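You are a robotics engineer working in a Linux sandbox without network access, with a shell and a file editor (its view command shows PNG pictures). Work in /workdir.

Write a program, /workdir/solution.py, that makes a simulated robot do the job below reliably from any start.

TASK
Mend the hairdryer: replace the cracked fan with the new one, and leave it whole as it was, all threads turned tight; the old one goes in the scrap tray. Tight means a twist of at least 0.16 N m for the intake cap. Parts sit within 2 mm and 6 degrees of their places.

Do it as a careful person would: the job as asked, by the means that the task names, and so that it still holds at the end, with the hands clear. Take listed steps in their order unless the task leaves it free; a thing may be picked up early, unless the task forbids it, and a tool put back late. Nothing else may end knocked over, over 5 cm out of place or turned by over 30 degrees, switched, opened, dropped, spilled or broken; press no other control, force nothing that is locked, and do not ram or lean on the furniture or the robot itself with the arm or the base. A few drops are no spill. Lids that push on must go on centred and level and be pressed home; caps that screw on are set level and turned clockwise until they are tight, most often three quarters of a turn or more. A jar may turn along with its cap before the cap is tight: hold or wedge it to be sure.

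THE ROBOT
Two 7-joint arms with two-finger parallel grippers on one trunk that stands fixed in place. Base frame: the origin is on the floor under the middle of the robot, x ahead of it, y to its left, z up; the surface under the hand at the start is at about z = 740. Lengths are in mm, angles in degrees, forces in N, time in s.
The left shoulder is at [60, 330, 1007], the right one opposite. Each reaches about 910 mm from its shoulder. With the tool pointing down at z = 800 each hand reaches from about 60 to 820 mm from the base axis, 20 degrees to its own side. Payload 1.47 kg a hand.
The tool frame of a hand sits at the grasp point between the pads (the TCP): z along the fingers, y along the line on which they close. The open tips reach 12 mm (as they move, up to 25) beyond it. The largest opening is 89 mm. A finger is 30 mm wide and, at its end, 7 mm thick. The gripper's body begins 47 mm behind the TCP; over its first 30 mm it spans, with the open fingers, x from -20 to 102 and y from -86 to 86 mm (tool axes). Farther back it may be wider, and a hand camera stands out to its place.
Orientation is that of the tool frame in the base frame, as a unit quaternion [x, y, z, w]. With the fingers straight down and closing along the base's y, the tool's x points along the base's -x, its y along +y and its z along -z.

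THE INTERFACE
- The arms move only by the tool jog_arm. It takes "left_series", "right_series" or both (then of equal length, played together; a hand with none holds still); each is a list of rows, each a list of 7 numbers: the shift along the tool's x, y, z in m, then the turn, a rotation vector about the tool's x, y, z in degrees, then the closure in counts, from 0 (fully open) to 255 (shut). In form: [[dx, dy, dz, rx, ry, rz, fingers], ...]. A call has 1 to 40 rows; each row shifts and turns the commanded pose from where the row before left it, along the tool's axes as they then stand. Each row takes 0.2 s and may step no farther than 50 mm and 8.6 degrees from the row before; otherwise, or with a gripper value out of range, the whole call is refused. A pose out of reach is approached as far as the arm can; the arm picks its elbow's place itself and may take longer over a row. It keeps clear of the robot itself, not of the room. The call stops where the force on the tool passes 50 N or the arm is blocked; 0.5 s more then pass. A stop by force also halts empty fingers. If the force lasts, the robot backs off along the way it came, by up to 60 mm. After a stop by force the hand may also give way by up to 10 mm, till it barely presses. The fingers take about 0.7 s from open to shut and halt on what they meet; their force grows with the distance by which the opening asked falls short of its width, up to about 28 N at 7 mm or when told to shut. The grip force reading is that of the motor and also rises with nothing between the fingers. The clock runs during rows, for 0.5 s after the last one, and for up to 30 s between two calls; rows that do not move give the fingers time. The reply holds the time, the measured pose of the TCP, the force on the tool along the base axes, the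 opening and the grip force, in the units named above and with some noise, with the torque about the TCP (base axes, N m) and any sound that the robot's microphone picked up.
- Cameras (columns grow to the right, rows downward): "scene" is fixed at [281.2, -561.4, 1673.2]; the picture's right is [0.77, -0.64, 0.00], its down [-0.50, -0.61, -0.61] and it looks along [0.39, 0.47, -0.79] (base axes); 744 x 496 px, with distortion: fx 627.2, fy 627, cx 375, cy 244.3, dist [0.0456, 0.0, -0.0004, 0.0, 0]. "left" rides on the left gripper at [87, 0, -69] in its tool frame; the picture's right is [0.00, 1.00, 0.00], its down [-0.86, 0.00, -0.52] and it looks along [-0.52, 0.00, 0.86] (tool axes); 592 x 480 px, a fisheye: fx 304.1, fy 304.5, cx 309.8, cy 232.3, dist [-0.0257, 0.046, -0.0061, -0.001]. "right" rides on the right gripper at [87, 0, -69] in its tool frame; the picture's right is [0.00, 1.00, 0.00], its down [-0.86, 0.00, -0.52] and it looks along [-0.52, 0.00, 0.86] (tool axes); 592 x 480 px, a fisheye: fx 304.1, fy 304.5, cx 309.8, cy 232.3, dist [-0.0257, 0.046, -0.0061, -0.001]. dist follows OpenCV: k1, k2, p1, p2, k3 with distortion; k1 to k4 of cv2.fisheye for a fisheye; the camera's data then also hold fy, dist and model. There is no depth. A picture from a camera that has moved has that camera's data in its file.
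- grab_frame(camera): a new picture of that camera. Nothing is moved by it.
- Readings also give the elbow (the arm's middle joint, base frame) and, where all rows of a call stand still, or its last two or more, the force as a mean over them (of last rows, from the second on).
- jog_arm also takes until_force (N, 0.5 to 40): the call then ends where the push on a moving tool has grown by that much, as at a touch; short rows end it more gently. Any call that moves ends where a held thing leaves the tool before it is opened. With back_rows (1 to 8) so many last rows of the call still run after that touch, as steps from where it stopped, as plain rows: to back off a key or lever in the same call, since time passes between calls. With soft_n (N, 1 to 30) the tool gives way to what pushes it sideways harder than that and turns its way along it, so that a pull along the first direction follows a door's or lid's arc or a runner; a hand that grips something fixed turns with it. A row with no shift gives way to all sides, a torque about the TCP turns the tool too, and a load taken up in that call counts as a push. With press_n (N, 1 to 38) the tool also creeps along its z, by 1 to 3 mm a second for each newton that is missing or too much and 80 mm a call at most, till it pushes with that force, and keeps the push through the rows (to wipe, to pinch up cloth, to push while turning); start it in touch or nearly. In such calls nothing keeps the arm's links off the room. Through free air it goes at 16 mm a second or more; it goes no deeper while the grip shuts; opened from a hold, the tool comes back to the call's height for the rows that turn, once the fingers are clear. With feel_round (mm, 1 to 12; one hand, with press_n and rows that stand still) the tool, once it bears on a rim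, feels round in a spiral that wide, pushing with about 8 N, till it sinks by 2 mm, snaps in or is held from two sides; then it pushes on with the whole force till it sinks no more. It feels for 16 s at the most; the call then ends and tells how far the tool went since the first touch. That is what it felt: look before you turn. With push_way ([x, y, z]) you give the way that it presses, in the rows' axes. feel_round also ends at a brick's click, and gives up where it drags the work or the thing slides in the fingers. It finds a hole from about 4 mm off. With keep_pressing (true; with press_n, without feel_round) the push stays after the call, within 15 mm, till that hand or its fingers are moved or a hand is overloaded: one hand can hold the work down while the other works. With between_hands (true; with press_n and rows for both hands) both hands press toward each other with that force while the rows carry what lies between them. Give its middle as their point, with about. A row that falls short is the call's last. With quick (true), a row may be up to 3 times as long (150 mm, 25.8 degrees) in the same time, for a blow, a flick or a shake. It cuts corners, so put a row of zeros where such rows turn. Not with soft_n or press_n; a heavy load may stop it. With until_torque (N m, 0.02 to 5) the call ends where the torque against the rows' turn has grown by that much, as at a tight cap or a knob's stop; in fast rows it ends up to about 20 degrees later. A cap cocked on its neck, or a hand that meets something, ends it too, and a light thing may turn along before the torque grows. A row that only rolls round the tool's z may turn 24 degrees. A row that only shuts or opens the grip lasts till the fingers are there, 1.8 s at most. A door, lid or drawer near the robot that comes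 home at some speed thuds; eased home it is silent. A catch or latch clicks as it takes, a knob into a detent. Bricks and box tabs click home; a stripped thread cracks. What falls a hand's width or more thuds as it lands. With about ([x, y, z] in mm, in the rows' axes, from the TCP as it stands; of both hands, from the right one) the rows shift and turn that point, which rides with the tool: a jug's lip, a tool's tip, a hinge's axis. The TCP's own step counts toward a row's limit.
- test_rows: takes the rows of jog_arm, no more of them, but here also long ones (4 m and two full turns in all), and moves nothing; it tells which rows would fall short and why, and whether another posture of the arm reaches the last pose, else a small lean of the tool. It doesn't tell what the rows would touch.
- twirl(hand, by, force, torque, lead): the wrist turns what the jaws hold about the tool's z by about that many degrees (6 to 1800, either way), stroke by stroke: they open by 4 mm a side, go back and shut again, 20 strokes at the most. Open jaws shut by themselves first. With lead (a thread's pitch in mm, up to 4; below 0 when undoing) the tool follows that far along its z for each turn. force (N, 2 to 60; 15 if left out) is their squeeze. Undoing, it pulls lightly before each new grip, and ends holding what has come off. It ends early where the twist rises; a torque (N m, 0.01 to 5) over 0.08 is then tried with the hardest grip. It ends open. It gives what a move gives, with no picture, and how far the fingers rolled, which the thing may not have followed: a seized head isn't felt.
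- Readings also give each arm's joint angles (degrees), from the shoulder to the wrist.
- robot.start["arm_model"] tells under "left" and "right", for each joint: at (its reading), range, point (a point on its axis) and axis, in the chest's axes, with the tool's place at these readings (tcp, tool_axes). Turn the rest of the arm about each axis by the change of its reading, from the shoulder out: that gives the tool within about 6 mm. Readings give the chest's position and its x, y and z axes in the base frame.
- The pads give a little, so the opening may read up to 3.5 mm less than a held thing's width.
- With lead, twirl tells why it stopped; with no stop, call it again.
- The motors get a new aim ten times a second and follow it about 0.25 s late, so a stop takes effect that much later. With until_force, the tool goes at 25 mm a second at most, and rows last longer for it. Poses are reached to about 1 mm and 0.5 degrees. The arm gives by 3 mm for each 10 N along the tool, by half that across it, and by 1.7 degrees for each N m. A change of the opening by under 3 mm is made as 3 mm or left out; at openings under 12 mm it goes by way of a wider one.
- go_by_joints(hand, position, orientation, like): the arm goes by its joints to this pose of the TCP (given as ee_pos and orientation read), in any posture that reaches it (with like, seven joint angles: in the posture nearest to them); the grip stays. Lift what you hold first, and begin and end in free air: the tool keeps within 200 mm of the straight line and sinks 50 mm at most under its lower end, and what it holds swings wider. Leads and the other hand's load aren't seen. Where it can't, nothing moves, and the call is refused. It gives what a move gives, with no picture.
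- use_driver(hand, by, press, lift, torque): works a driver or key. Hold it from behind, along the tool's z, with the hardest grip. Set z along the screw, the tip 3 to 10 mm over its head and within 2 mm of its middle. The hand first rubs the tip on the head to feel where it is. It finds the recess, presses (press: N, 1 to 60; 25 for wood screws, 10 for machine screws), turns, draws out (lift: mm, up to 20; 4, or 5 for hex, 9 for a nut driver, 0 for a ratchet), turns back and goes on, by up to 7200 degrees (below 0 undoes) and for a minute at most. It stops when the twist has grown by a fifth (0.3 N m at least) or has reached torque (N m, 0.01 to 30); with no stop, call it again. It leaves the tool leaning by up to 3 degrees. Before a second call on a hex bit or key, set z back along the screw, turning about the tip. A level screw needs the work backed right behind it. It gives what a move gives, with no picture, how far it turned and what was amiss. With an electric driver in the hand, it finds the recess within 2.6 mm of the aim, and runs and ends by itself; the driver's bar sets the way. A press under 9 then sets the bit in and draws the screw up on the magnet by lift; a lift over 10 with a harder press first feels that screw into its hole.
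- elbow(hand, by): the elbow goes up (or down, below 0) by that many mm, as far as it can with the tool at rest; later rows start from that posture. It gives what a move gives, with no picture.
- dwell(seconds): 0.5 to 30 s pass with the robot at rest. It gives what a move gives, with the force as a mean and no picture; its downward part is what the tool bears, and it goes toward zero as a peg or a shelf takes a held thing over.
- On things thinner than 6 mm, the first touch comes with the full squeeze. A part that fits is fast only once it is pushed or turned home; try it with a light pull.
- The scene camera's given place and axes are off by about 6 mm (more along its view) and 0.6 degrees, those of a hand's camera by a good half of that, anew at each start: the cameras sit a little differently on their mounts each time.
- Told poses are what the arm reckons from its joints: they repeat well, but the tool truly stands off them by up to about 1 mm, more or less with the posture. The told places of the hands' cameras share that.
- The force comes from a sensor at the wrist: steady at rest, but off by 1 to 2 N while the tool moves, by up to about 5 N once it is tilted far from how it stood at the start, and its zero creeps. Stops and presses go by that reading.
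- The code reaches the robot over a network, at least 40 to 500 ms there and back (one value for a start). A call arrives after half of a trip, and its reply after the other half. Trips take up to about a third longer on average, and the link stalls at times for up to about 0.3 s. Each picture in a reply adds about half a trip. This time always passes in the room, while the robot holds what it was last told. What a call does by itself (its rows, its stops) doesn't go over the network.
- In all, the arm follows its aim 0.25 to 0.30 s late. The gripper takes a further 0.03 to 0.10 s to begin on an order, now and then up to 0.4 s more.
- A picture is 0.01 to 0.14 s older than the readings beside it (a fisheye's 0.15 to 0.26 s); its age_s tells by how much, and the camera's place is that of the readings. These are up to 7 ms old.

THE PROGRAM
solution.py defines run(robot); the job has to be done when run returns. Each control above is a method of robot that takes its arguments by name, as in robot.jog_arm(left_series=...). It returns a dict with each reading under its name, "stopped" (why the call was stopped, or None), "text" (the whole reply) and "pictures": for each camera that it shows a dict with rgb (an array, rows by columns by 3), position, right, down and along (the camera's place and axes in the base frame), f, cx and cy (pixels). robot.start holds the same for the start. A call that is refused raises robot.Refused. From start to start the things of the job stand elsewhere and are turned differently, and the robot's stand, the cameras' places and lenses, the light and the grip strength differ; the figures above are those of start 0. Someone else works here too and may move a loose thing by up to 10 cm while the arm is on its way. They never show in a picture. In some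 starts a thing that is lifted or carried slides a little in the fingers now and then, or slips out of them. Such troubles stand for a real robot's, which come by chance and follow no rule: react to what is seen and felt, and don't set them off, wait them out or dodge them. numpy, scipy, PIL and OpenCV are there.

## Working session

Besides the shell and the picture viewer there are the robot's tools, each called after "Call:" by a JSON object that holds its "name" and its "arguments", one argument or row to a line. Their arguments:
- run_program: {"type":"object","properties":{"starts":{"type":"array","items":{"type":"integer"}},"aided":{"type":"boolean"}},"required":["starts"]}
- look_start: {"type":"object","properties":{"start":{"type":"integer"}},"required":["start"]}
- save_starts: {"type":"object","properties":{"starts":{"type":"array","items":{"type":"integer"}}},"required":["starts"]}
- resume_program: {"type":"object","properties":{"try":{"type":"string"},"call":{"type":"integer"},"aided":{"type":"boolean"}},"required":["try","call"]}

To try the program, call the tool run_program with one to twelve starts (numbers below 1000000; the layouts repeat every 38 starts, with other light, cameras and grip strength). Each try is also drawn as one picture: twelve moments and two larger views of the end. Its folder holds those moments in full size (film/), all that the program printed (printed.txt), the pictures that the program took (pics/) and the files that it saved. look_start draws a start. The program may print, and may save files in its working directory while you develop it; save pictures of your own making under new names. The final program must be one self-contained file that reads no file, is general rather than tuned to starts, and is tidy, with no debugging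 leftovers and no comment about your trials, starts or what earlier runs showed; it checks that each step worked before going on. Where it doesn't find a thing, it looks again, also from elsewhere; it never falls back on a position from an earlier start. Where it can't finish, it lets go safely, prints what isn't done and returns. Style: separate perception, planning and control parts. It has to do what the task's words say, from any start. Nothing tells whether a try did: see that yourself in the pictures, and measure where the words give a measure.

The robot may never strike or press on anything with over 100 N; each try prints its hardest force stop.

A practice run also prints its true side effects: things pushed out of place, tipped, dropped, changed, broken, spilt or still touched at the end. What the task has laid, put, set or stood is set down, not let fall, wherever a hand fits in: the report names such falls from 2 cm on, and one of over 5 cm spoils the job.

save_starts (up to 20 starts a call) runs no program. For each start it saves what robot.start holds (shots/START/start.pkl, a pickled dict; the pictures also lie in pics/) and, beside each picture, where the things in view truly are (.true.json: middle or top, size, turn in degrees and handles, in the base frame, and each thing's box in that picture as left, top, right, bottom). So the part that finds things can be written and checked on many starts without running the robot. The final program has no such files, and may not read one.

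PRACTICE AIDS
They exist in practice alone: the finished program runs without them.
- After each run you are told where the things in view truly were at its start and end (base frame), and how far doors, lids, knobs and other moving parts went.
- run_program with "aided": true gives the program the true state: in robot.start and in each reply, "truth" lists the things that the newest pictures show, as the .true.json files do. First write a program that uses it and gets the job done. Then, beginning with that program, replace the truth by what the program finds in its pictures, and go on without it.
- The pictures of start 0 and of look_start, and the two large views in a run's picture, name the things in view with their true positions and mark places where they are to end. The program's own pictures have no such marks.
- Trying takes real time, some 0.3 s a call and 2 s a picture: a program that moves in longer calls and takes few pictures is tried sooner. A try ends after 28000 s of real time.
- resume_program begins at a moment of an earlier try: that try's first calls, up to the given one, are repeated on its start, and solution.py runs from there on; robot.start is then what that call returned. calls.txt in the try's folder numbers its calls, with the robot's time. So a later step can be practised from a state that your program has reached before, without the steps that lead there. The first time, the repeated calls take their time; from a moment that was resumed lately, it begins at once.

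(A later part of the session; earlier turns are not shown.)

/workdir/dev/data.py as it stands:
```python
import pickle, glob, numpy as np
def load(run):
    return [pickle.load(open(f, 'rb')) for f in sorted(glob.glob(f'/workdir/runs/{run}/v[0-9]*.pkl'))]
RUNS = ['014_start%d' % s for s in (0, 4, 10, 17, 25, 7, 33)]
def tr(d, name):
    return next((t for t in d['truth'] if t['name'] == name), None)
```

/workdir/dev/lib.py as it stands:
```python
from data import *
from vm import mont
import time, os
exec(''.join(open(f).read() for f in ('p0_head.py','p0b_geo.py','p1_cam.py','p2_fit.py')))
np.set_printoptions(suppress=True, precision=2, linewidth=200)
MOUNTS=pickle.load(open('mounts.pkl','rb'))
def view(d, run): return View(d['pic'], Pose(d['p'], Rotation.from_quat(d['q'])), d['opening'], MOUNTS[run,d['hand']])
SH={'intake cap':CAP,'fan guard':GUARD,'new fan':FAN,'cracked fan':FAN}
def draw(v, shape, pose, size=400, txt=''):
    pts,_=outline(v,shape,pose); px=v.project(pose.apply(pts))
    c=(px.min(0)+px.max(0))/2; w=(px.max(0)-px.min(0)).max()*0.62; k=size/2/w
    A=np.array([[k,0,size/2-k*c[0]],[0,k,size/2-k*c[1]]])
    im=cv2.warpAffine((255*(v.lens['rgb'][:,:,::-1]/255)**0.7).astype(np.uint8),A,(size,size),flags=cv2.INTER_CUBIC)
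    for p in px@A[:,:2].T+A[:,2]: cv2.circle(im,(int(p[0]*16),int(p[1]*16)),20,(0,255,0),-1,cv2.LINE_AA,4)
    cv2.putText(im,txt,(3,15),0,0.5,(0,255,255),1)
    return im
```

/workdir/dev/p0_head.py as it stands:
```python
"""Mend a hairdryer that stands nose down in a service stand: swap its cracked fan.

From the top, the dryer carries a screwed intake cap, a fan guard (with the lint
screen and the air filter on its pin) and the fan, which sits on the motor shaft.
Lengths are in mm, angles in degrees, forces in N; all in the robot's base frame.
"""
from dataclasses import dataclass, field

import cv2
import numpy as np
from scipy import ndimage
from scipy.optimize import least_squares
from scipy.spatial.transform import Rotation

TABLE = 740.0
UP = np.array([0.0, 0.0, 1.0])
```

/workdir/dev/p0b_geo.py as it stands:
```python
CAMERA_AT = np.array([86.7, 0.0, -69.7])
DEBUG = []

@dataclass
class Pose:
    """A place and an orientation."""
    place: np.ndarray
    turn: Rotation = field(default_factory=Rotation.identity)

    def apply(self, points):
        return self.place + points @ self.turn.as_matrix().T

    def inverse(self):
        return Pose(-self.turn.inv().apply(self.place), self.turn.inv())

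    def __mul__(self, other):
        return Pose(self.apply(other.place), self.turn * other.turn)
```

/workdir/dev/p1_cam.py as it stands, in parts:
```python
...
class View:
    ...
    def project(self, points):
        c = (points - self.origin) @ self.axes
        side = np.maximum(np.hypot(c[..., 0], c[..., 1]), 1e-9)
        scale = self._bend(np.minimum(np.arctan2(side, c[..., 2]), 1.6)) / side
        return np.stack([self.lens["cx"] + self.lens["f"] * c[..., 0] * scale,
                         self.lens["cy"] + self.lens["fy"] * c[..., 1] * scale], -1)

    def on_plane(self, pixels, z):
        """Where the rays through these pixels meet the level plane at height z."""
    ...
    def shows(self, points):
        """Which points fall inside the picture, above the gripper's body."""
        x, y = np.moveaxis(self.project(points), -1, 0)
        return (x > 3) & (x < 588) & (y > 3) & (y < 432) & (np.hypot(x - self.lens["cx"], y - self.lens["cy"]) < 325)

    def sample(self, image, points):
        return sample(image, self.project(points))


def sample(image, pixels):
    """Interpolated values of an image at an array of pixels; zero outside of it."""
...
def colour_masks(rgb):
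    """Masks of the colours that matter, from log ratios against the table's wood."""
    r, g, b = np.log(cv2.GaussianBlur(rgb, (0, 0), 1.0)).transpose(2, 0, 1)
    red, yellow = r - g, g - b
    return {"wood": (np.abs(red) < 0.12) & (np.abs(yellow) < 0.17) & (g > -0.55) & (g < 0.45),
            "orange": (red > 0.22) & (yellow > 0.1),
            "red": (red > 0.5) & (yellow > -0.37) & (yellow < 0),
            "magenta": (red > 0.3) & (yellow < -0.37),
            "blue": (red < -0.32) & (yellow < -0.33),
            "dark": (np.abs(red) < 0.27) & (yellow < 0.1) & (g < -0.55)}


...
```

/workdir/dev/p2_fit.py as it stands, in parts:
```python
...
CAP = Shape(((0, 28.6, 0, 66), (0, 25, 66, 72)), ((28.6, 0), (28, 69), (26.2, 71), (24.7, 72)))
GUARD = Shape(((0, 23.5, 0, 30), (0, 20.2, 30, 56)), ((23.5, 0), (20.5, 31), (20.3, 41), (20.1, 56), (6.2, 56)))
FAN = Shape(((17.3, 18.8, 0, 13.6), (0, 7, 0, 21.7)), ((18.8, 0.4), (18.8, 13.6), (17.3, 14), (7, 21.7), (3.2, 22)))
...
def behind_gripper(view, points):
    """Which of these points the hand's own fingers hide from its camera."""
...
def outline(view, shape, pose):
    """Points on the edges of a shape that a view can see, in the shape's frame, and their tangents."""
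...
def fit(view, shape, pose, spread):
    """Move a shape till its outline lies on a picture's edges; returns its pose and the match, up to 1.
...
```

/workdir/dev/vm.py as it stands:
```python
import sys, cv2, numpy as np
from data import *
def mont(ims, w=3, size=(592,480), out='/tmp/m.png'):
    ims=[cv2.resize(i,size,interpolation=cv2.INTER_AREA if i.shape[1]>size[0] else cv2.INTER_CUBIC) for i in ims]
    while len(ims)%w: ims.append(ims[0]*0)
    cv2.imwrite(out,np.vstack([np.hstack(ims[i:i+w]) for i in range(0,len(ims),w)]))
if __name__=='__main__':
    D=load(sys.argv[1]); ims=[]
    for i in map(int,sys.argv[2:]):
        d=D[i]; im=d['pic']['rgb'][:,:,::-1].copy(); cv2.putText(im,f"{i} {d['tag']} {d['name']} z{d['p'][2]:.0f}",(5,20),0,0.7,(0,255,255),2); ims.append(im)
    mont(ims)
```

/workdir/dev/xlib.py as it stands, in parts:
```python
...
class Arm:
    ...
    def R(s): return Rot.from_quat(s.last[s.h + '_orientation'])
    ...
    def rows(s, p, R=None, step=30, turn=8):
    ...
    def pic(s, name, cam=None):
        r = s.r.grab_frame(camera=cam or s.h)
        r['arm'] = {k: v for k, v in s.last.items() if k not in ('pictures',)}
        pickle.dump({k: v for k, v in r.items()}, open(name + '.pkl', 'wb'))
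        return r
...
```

View /tmp/m.png

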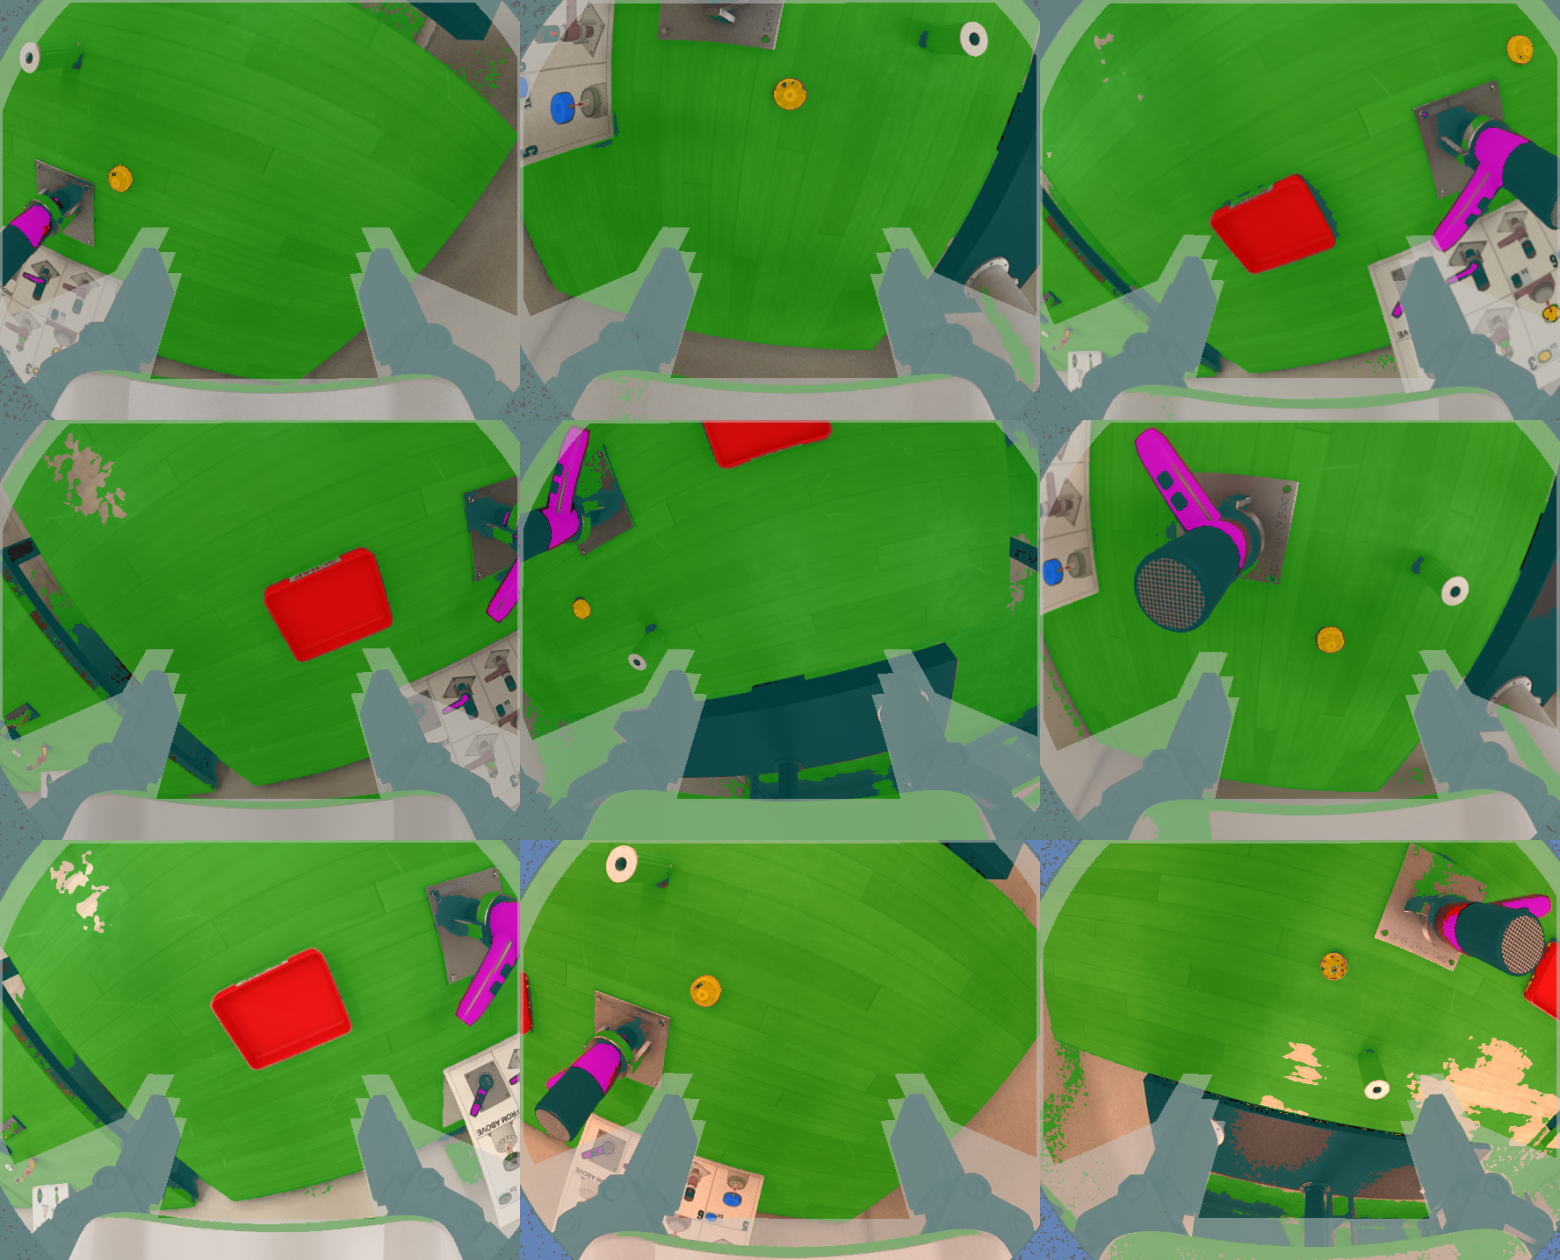

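```bash
cd /workdir/dev; cat > t8.py <<'EOF'
from lib import *
import sys
CELL=5.0
xs=np.arange(150,950,CELL); ys=np.arange(-650,650,CELL)
G=np.stack(np.meshgrid(xs,ys,indexing='ij'),-1)
def layer(z): return np.dstack([G,np.full(G.shape[:2],z)])
def tally(views,z,colour):
    P=layer(z); seen=np.zeros(G.shape[:2]); hit=seen*0
    for v in views:
        ok=v.shows(P)&~behind_gripper(v,P); seen+=ok; hit+=ok*v.sample(v.masks[colour],P)
    return hit,seen
ims=[]
for run in RUNS[:6]:
    D=load(run); V=[view(d,run) for d in D if d['tag']=='survey']; V=V[:4]+V[5:9]
    t=time.time()
    H=np.zeros(G.shape[:2])
    for z in np.arange(0,205,8):
        hit,seen=tally(V,740+z,'wood'); occ=(hit<0.5)&(seen>=2)
        if z==0: floor=hit>0.5
        H[ndimage.binary_opening(occ,np.ones((2,2)))]=z+8
    im=cv2.applyColorMap(np.clip(H*1.2,0,255).astype(np.uint8),cv2.COLORMAP_JET); im[(H==0)&floor]=255;  im[(H==0)&~floor]=128
    print(time.time()-t)
    ims.append(im[::-1,::-1].copy())
mont(ims,2,(780,480))
EOF
python t8.py
```

```text
1.2333767414093018
1.908519983291626
1.8500947952270508
1.6757843494415283
1.2028284072875977
1.1529536247253418
```

View /tmp/m.png

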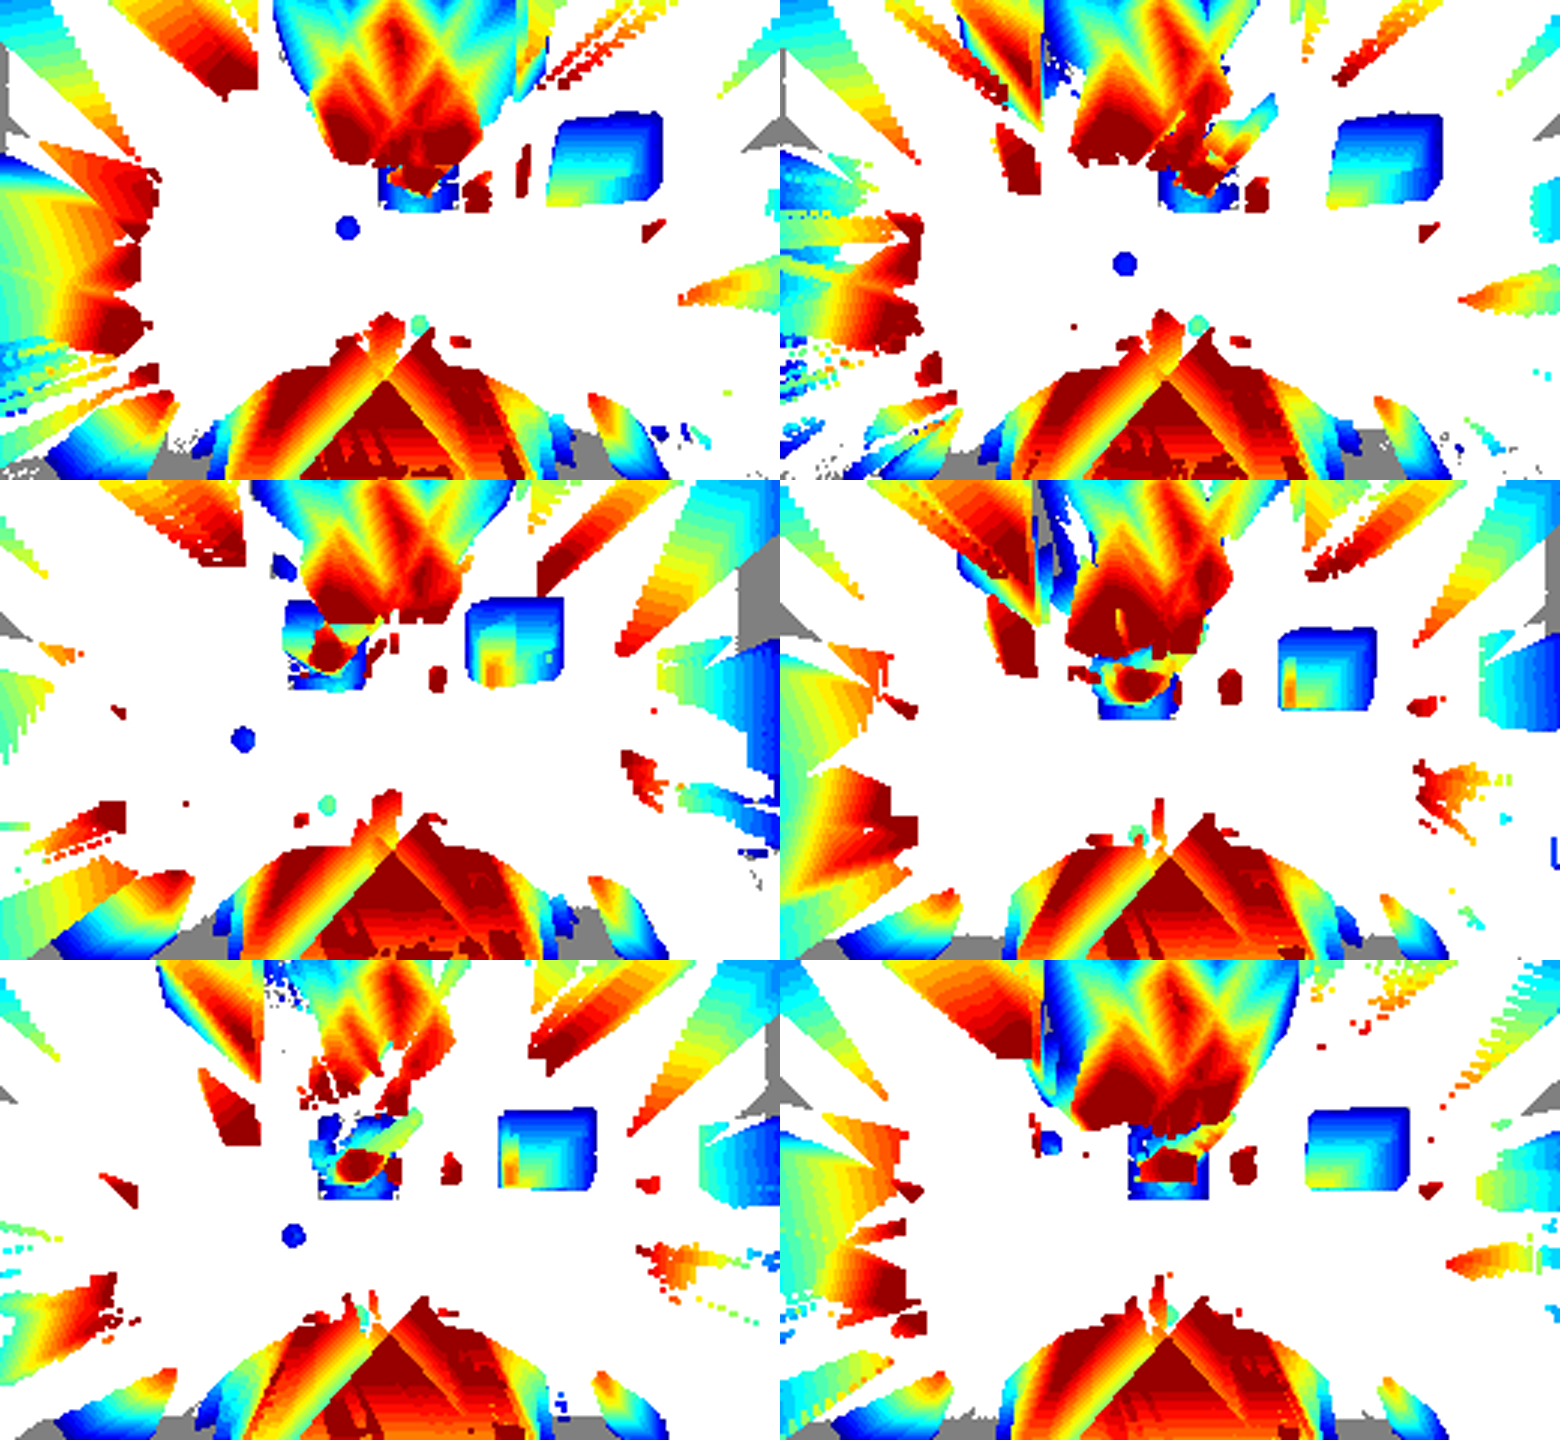

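```bash
cd /workdir/dev; python - <<'EOF'
import json,glob,numpy as np
names=set(); rows=[]
for s in range(38):
    T={}
    for f in glob.glob(f'/workdir/shots/{s}/**/*.true.json',recursive=True):
        j=json.load(open(f)); j=j if isinstance(j,list) else j.get('things',j)
        for t in j: T[t['name']]=t
    names|=set(T)
    c=np.array(T['intake cap']['centre'][:2]); f=np.array(T['new fan']['centre'][:2]) if 'new fan' in T else c*np.nan
    rows.append(f"{s}: c{c.astype(int).tolist()} f{(f-c).round().tolist()} L{np.linalg.norm(f-[60,330]):.0f} R{np.linalg.norm(f-[60,-330]):.0f}")
    if s in (0,28): print([t for n,t in T.items() if 'card' in n or 'sheet' in n or 'stand' in n or 'dryer' in n])
print(names); print(' | '.join(rows).replace('.0',''))
EOF
python - <<'EOF'
import cv2,glob
import numpy as np
ims=[cv2.imread(glob.glob(f'/workdir/shots/{s}/**/*scene.png',recursive=True)[0]) for s in (28,25)]
cv2.imwrite('/tmp/m.png',np.hstack(ims))
EOF
```

```text
[]
[]
{'scrap', 'intake cap', 'new fan', 'sediment cartridge'}
0: c[655, -50] f[-88, 118] L571 R645 | 1: c[605, 50] f[81, 121] L646 R802 | 2: c[655, 100] f[-131, -1] L518 R632 | 3: c[655, 100] f[-103, 77] L515 R706 | 4: c[655, -50] f[-149, 122] L515 R600 | 5: c[605, 50] f[-10, 158] L549 R759 | 6: c[655, 150] f[-71, 207] L525 R864 | 7: c[605, 0] f[37, 198] L597 R786 | 8: c[655, 100] f[-128, 129] L478 R728 | 9: c[655, 100] f[-16, 141] L586 R813 | 10: c[655, 100] f[-143, 139] L461 R727 | 11: c[655, -50] f[-96, 54] L596 R600 | 12: c[655, 50] f[-125, 105] L502 R675 | 13: c[655, 100] f[-44, 156] L556 R804 | 14: c[605, 150] f[-53, 235] L495 R868 | 15: c[655, 100] f[-71, 91] L542 R739 | 16: c[655, 50] f[-141, 36] L515 R616 | 17: c[605, 50] f[58, 211] L607 R844 | 18: c[605, 50] f[8, 202] L558 R803 | 19: c[605, 100] f[-57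, 115] L501 R732 | 20: c[655, 100] f[-70, 128] L535 R766 | 21: c[605, 100] f[-107, -24] L506 R597 | 22: c[605, 50] f[-80, 196] L473 R740 | 23: c[655, 100] f[-156, 159] L445 R735 | 24: c[605, 50] f[20, 140] L582 R768 | 25: c[605, 50] f[-118, 109] L460 R649 | 26: c[605, 50] f[75, 97] L646 R782 | 27: c[605, 0] f[-137, 205] L427 R673 | 28: c[605, -50] f[78, 118] L676 R739 | 29: c[655, 50] f[-134, 17] L531 R608 | 30: c[605, 0] f[23, 138] L600 R736 | 31: c[655, 100] f[-58, 119] L548 R768 | 32: c[605, 50] f[-56, 178] L500 R742 | 33: c[655, 100] f[-33, 148] L568 R806 | 34: c[655, 50] f[50, 235] L647 R891 | 35: c[605, 0] f[-68, 201] L494 R714 | 36: c[655, 50] f[-174, 132] L446 R663 | 37: c[605, 50] f[-96, 156] L466 R699
```

View /tmp/m.png

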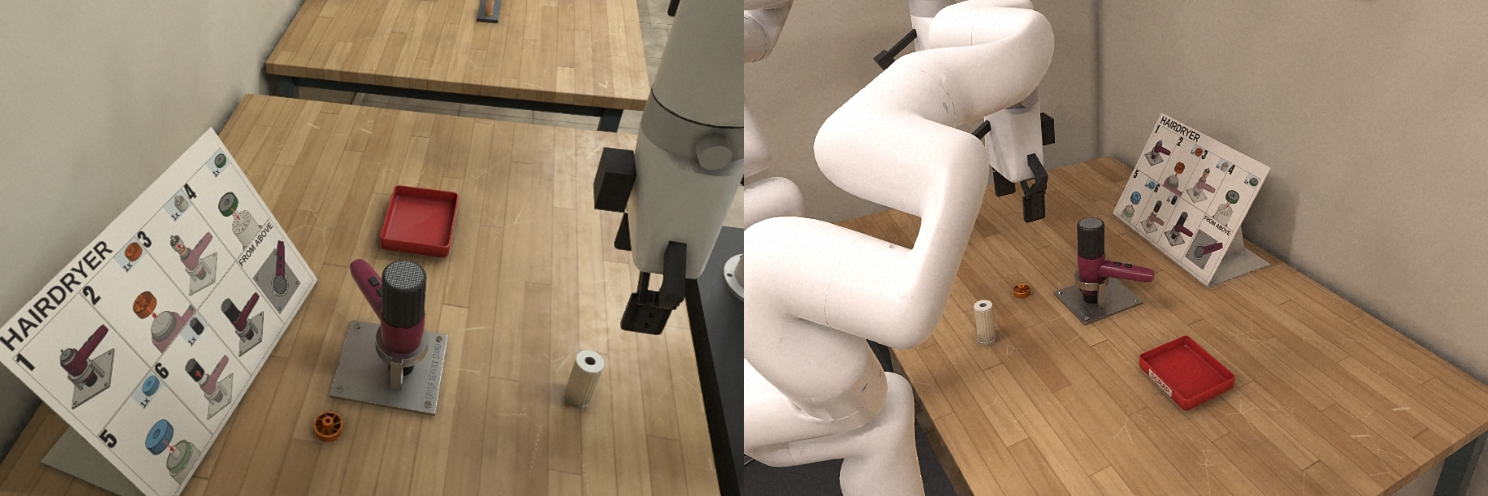

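```bash
cd /workdir/dev; cat > t9.py <<'EOF'
from lib import *
CELL=2.5
xs=np.arange(150,1050,CELL); ys=np.arange(-650,650,CELL)
G=np.stack(np.meshgrid(xs,ys,indexing='ij'),-1)
def layer(z): return np.dstack([G,np.full(G.shape[:2],z)])
ims=[]
for run in (RUNS[1],RUNS[3],RUNS[4],RUNS[6]):
    D=load(run); V=[view(d,run) for d in D if d['tag']=='survey']; V=V[:4]+V[5:9]; c=np.array(tr(D[10],'intake cap')['centre'][:2])
    P=layer(740); seen=np.zeros(G.shape[:2]); hit=seen*0
    for v in V:
        ok=v.shows(P)&~behind_gripper(v,P); seen+=ok; hit+=ok*v.sample(v.masks['wood'],P)
    im=cv2.applyColorMap((255*hit/np.maximum(seen,1)).astype(np.uint8),cv2.COLORMAP_VIRIDIS); im[seen==0]=128; im[(seen>0)&(hit<.5)]=0
    for dx in (0,100,150,200):
        i=int((c[0]+dx-150)/CELL); im[i,::4]=(0,0,255)
    for dy in (-200,0,200):
        j=int((c[1]+dy+650)/CELL); im[::4,j]=(0,0,255)
    ims.append(im[::-1,::-1].copy())
mont(ims,2,(780,540))
EOF
python t9.py
```

```text
(no output)
```

View /tmp/m.png

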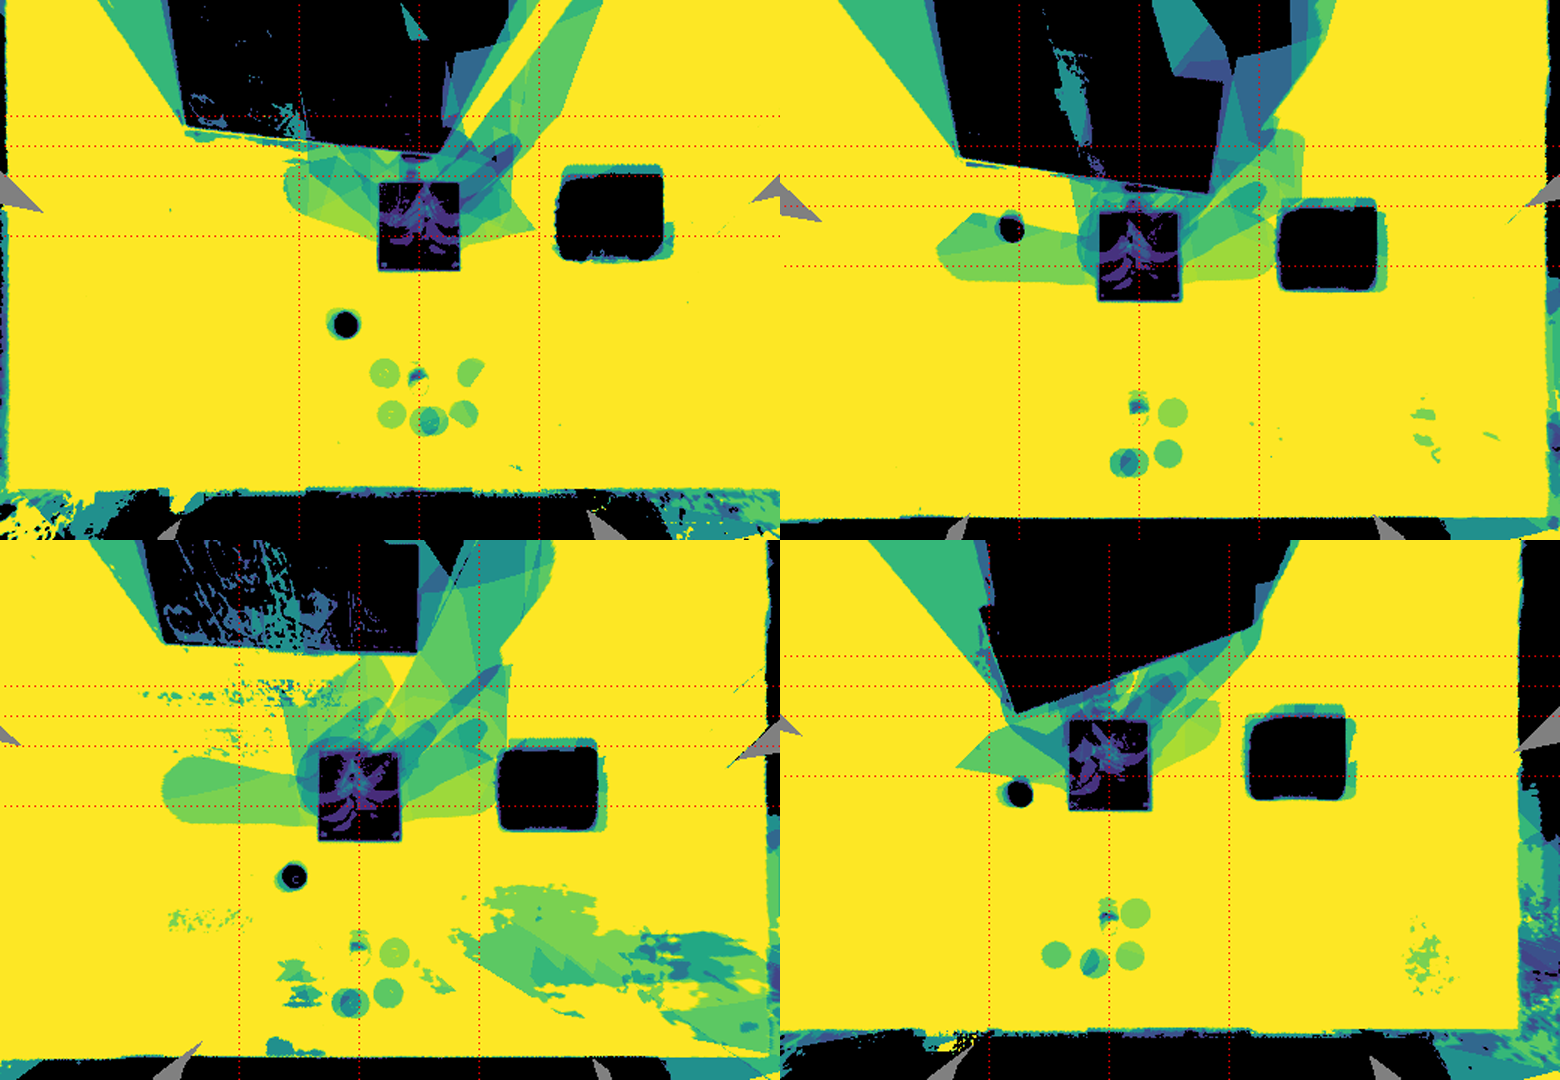

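```bash
cd /workdir/dev; cat > t10.py <<'EOF'
import pickle,cv2,numpy as np
from scipy.spatial.transform import Rotation as R
from vm import mont
import itertools
ims=[]
for s in range(38):
    st=pickle.load(open(f'/workdir/shots/{s}/start.pkl','rb')); pic=st['pictures']['scene']
    A=np.array([pic['right'],pic['down'],pic['along']])
    K=np.array([[pic['f'],0,pic['cx']],[0,pic['fy'],pic['cy']],[0,0,1]])
    pr=lambda P: cv2.projectPoints((P-pic['position'])@A.T,np.zeros(3),np.zeros(3),K,np.array(pic['dist'],float))[0][:,0]
    for h in ('left','right'):
        p=np.array(st[h+'_ee_pos']); r=R.from_quat(st[h+'_orientation'])
        key=pr(p+r.apply([[0,0,20],[100,0,-100],[0,90,-120],[0,-90,-120]]))
        if ((key[:,0]<0)|(key[:,0]>744)|(key[:,1]<0)|(key[:,1]>496)).any(): continue
        c=key.mean(0); w=np.abs(key-c).max()*1.5; k=200/w; M=np.array([[k,0,200-k*c[0]],[0,k,200-k*c[1]]])
        im=cv2.warpAffine(pic['rgb'][:,:,::-1],M,(400,400),flags=cv2.INTER_CUBIC)
        for box,col in ((((-25,25),(-86,86),(-77,-47)),(0,255,0)),(((60,112),(-30,30),(-110,-47)),(0,255,255)),(((-45,45),(-86,86),(-160,-77)),(255,0,0))):
            V=np.array(list(itertools.product(*box)),float); q=pr(p+r.apply(V))@M[:,:2].T+M[:,2]
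            for i,j in itertools.combinations(range(8),2):
                if (V[i]!=V[j]).sum()==1: cv2.line(im,tuple(q[i].astype(int)),tuple(q[j].astype(int)),col,1)
        ims.append(im)
print(len(ims)); mont(ims[:8],4,(400,400))
EOF
python t10.py
```

```text
37
```

View /tmp/m.png

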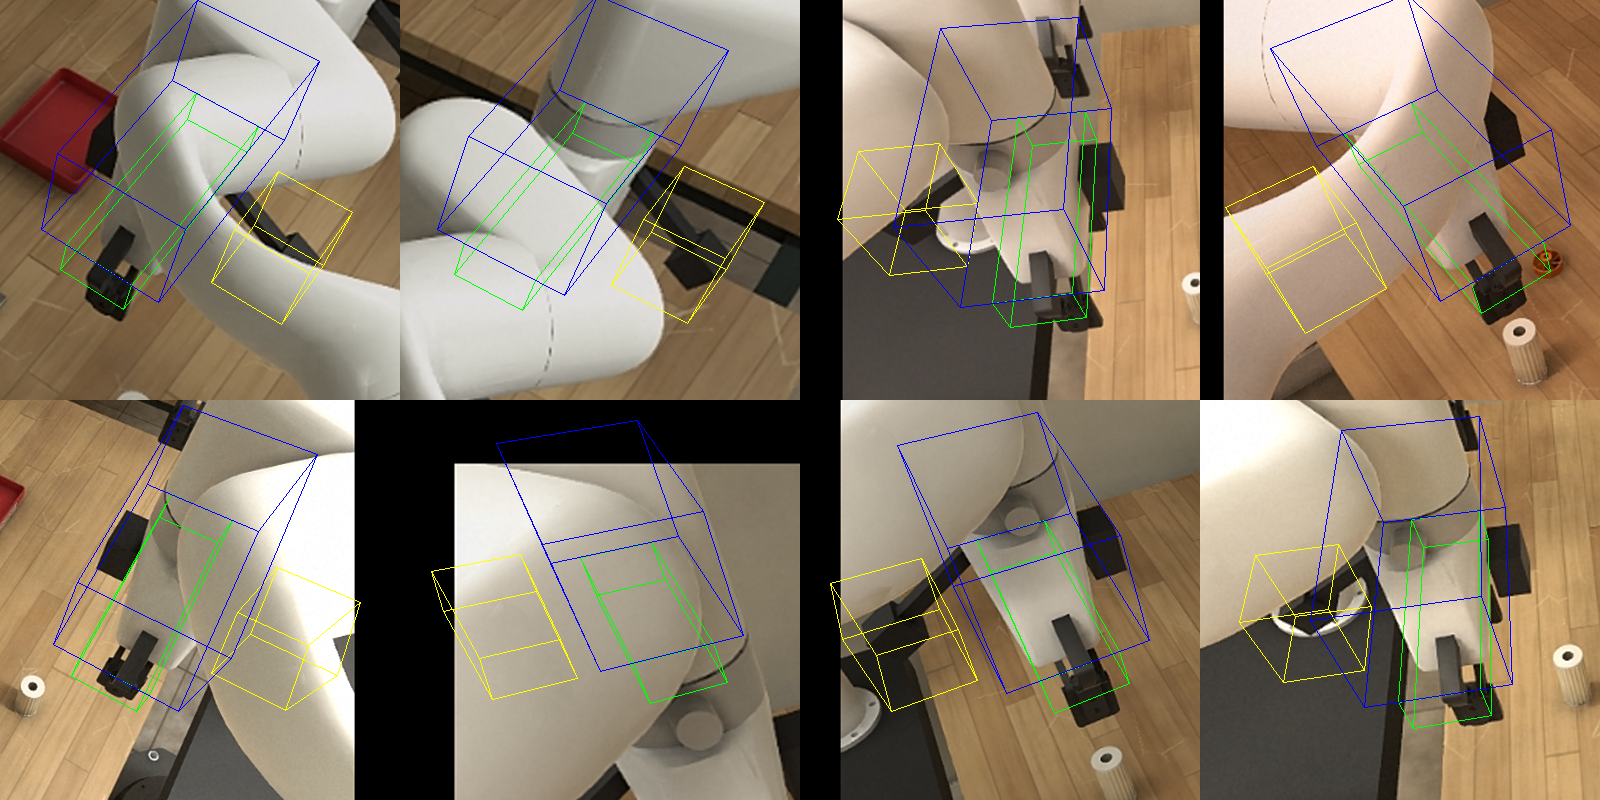

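```bash
cd /workdir/dev; cat > p3_map.py <<'EOF'


# ---------------------------------------------------------------------------
# Perception: the table seen from above
# ---------------------------------------------------------------------------

CELL = 5.0
GRID = np.stack(np.meshgrid(np.arange(150, 1000, CELL), np.arange(-700, 700, CELL), indexing="ij"), -1)


def at(chart, places):
    """The values of a chart on GRID at these places."""
    index = np.rint((places[..., :2] - GRID[0, 0]) / CELL).astype(int)
    return chart[tuple(np.clip(index[..., k], 0, chart.shape[k] - 1) for k in (0, 1))]


def distances(place):
    return np.linalg.norm(GRID - place[:2], axis=-1)


def disc(radius):
    size = 2 * int(round(radius / CELL)) + 1
    return cv2.getStructuringElement(cv2.MORPH_ELLIPSE, (size, size))


def votes(views, z, *colours):
    """For each cell at height z: how many views show each of these colours there."""
    points = np.dstack([GRID, np.full(GRID.shape[:2], z)])
    counts = np.zeros((len(colours),) + GRID.shape[:2], np.float32)
    for view in views:
        pixels, clear = view.project(points), view.shows(points) & ~behind_gripper(view, points)
        counts += [clear * sample(view.masks[colour], pixels) for colour in colours]
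    return counts


def peak(chart, kernel):
    """The place where a chart's mean under a kernel is highest, and that mean."""
    mean = cv2.filter2D(chart, -1, kernel.astype(np.float32) / kernel.sum(), borderType=cv2.BORDER_CONSTANT)
    return GRID[mean >= mean.max() - 1e-3][0].copy(), float(mean.max())


def find_dryer(views):
    """The rough axis of the dryer: a magenta body under a black cap."""
    body, cap = votes(views, TABLE + 95, "magenta", "wood"), votes(views, TABLE + 155, "dark", "wood")
    place, count = peak(np.minimum(body[0] - body[1], cap[0] - cap[1]), disc(25))
    return place if count > 1 else None


def find_tray(views):
    """The middle of the red scrap tray."""
    red, wood = votes(views, TABLE + 18, "red", "wood")
    best, middle = 0.3, None
    for angle in range(0, 180, 15):
        corners = cv2.boxPoints(((20, 20), tuple(np.array(TRAY_SIZE) / CELL), angle))
        kernel = cv2.fillConvexPoly(np.zeros((41, 41), np.uint8), np.rint(corners).astype(np.int32), 1)
        place, count = peak(red - wood, kernel)
        if count > best:
            best, middle = count, place
    return middle


def chart_table(views):
    """Where the table is bare, and the height of what stands on it."""
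    wood, other = votes(views, TABLE, "wood", "other")
    bare = ndimage.binary_opening((wood > 1.5) | (wood > other), disc(10))
    for view in views:
        pixels = np.stack(np.meshgrid(*map(np.arange, view.rgb.shape[1::-1])), -1)
        view.masks["raised"] = view.masks["magenta"] | (view.masks["other"] & at(bare, view.on_plane(pixels, TABLE)))
    heights = np.where(bare, TABLE, TABLE + 12).astype(np.float32)
    for z in np.arange(TABLE + 8, TABLE + 125, 8):
        wood, raised = votes(views, z, "wood", "raised")
        heights[ndimage.binary_opening((wood < 0.5) & (raised > 1.5), np.ones((3, 3)))] = z + 6
    # What hides a broad stretch of the table is the instruction card, which leans back from its foot.
    broad = ndimage.binary_opening(~bare, disc(100)) & (GRID[..., 0] > 450)
    broad = ndimage.binary_dilation(broad, disc(10), iterations=6, mask=~bare)
    lean = cv2.dilate(np.cumsum(broad, axis=0).astype(np.float32), np.ones((1, 11))) * CELL * 2.2
    return bare, np.maximum(heights, TABLE + np.minimum(lean, 275))
EOF
sed -i 's/^TABLE = 740.0/TABLE = 740.0\nTRAY_SIZE = (150.0, 120.0)/' p0_head.py
python - <<'EOF'
s=open('p1_cam.py').read()
s=s.replace('''    return {"wood": (np.abs(red) < 0.12) & (np.abs(yellow) < 0.17) & (g > -0.55) & (g < 0.45),
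''','''    wood = (np.abs(red) < 0.12) & (np.abs(yellow) < 0.17) & (g > -0.55) & (g < 0.45)
    return {"wood": wood,
            "other": ~wood,
''')
open('p1_cam.py','w').write(s)
EOF
sed -i "s/'p2_fit.py')/'p2_fit.py','p3_map.py')/" lib.py
cat > t11.py <<'EOF'
from lib import *
ims=[]
for run in RUNS:
    D=load(run); V=[view(d,run) for d in D if d['tag']=='survey']; V=V[:4]+V[5:9]; c=np.array(tr(D[10],'intake cap')['centre'][:2])
    t=time.time(); bare,H=chart_table(V); t=time.time()-t
    print(run,find_dryer(V)-c,find_tray(V)-c-[20,-310],[ (lambda p:None if p is None else (p-c-[20,-310]).tolist())(find_tray([view(d,run)])) for d in D if d['name']=='cracked fan' and d['tag'] in('carried','lowered','put')][-3:],round(t,1))
    im=cv2.applyColorMap(np.clip((H-740)*1.2,0,255).astype(np.uint8),cv2.COLORMAP_JET); im[H==740]=255
    ims.append(im[::-1,::-1].copy())
mont(ims[1:],2,(700,425))
EOF
python t11.py
```

```text
014_start0 [-5.  0.] [5. 0.] [[5.0, 0.0], [5.0, 0.0], [5.0, 0.0]] 2.1
014_start4 [-5.  0.] [5. 0.] [[0.0, 0.0], [5.0, 0.0], [5.0, 0.0]] 2.1
014_start10 [-5.  0.] [5. 0.] [[5.0, 0.0], [5.0, 0.0], [5.0, 0.0]] 1.9
014_start17 [-5. -5.] [0. 0.] [[0.0, 0.0], [5.0, 0.0], [5.0, 0.0]] 1.7
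014_start25 [ 0. -5.] [0. 0.] [[0.0, 0.0], [5.0, 0.0], [5.0, 0.0]] 2.0
014_start7 [-5. -5.] [0. 0.] [[0.0, -5.0], [5.0, 0.0], [5.0, 0.0]] 1.1
014_start33 [-5. -5.] [5. 0.] [[5.0, 0.0], [5.0, 0.0], [5.0, 0.0]] 1.1
```

View /tmp/m.png

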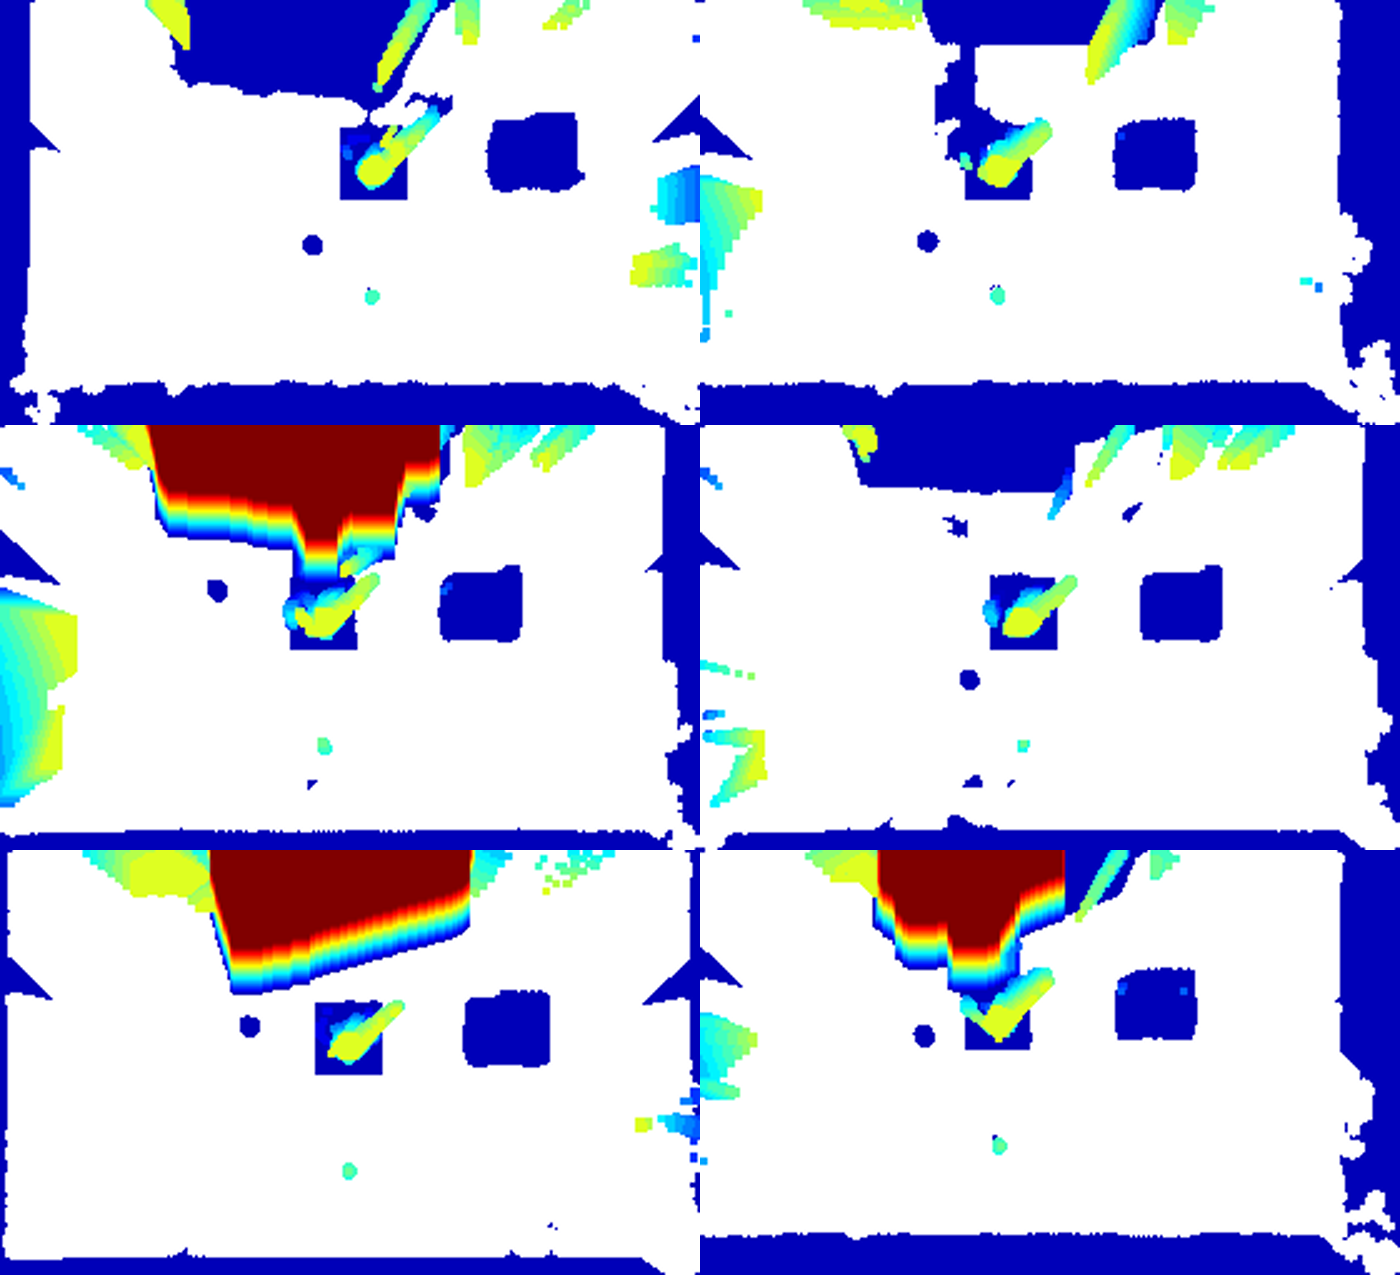

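```bash
cd /workdir/dev; python - <<'EOF'
s=open('p3_map.py').read()
s=s.replace('''        heights[ndimage.binary_opening((wood < 0.5) & (raised > 1.5), np.ones((3, 3)))] = z + 6
''','''        solid = ndimage.binary_opening((wood < 0.5) & (raised > 1.5), np.ones((2, 2)))
        heights[ndimage.binary_dilation(solid)] = z + 6
''')
s=s.replace('''    broad = ndimage.binary_opening(~bare, disc(100)) & (GRID[..., 0] > 450)
    broad = ndimage.binary_dilation(broad, disc(10), iterations=6, mask=~bare)
''','''    broad = ndimage.binary_erosion(~bare, disc(90), border_value=1) & (GRID[..., 0] > 600)
    broad = ndimage.binary_dilation(broad, disc(10), iterations=11, mask=~bare)
''')
open('p3_map.py','w').write(s)
EOF
cat > t12.py <<'EOF'
from lib import *
def share(v,shape,pose,colour):
    pts,_=outline(v,shape,pose)
    if len(pts)<25: return 0
    m=cv2.fillConvexPoly(np.zeros((480,592),np.uint8),cv2.convexHull(np.rint(v.project(pose.apply(pts))).astype(np.int32)),1)>0
    return v.masks[colour][m].mean()
spec={'intake cap':(CAP,'dark',36),'fan guard':(GUARD,'blue',52),'new fan':(FAN,'orange',11),'cracked fan':(FAN,'dark',11)}
R={}
for run in RUNS:
    D=load(run)
    for d in D[::2]:
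        if d['tag'] not in ('survey','look','put','bare'): continue
        v=view(d,run)
        for name,(sh,col,zc) in spec.items():
            t=tr(d,name)
            n,lab,st,cen=cv2.connectedComponentsWithStats(cv2.morphologyEx(v.masks[col].astype(np.uint8),cv2.MORPH_CLOSE,np.ones((5,5))))
            for k in range(1,n):
                P=v.on_plane(cen[k],740+zc)
                if not(250<P[0]<850 and abs(P[1])<600) or not v.shows(P) or behind_gripper(v,P): continue
                area=st[k,4]*(np.linalg.norm(P-v.origin)/304)**2
                if area<250 or area>9000: continue
                P[2]=740
                pose,m=fit(v,sh,Pose(P),[6,6,0,0,0])
                good=t is not None and t['foot_top_z'][0]<746 and np.linalg.norm(P[:2]-t['centre'][:2])<25
                R.setdefault((name,good),[]).append([m,share(v,sh,pose,col),area,np.linalg.norm(pose.place[:2]-t['centre'][:2]) if good else 0,np.linalg.norm(P[:2]-t['centre'][:2]) if good else 0])
for k,a in sorted(R.items()):
    a=np.array(a); print(k,len(a),*[np.percentile(a[:,j],[0,5,50,95,100]) for j in range(5 if k[1] else 3)])
    if not k[1]: print('    top false',a[np.argsort(-a[:,0])[:5],:3].round(2).tolist())
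EOF
python t12.py
```

```text
('cracked fan', False) 331 [0.   0.07 0.11 0.24 0.49] [0.   0.03 0.31 0.95 1.  ] [ 250.12  286.2   779.8  5782.09 8901.83]
    top false [[0.49, 0.96, 700.18], [0.48, 0.89, 470.62], [0.43, 0.94, 635.64], [0.42, 0.95, 779.8], [0.41, 0.84, 652.28]]
('cracked fan', np.True_) 26 [0.34 0.35 0.4  0.46 0.5 ] [0.54 0.55 0.61 0.75 0.81] [ 755.71  799.26  943.6  1112.21 1173.55] [0.44 0.67 3.86 7.5  8.15] [0.25 0.35 1.38 2.67 3.17]
('fan guard', False) 26 [0.06 0.08 0.11 0.29 0.33] [0.17 0.24 0.85 0.87 0.88] [ 418.08  508.9  6005.13 6769.52 7208.26]
    top false [[0.33, 0.31, 1003.62], [0.3, 0.3, 665.4], [0.28, 0.33, 993.07], [0.27, 0.62, 1107.83], [0.27, 0.38, 1050.58]]
('fan guard', np.True_) 30 [0.33 0.41 0.49 0.56 0.57] [0.37 0.37 0.57 0.63 0.65] [ 804.54  825.37 1180.81 1359.67 1411.42] [0.15 0.18 0.84 1.26 1.32] [ 0.37  0.62  3.79 11.89 12.72]
('intake cap', False) 329 [0.03 0.07 0.13 0.23 0.41] [0.   0.05 0.16 0.5  0.75] [ 251.72  286.69  681.96 5782.56 8888.59]
    top false [[0.41, 0.5, 448.08], [0.3, 0.16, 5269.93], [0.3, 0.27, 2139.74], [0.29, 0.21, 317.99], [0.29, 0.27, 1987.66]]
('intake cap', np.True_) 33 [0.17 0.18 0.49 0.56 0.57] [0.37 0.38 0.49 0.74 0.81] [1197.9  1277.85 2539.49 3686.9  4112.1 ] [ 0.16  0.29  0.99 25.62 27.31] [ 1.23  2.57 15.13 23.06 23.77]
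('new fan', np.True_) 72 [0.24 0.28 0.45 0.57 0.6 ] [0.28 0.47 0.88 0.93 0.95] [ 305.86  603.34 1116.48 1282.99 1424.81] [ 0.11  0.28  0.95  3.81 19.2 ] [ 0.78  0.93  3.75 11.88 23.57]
```

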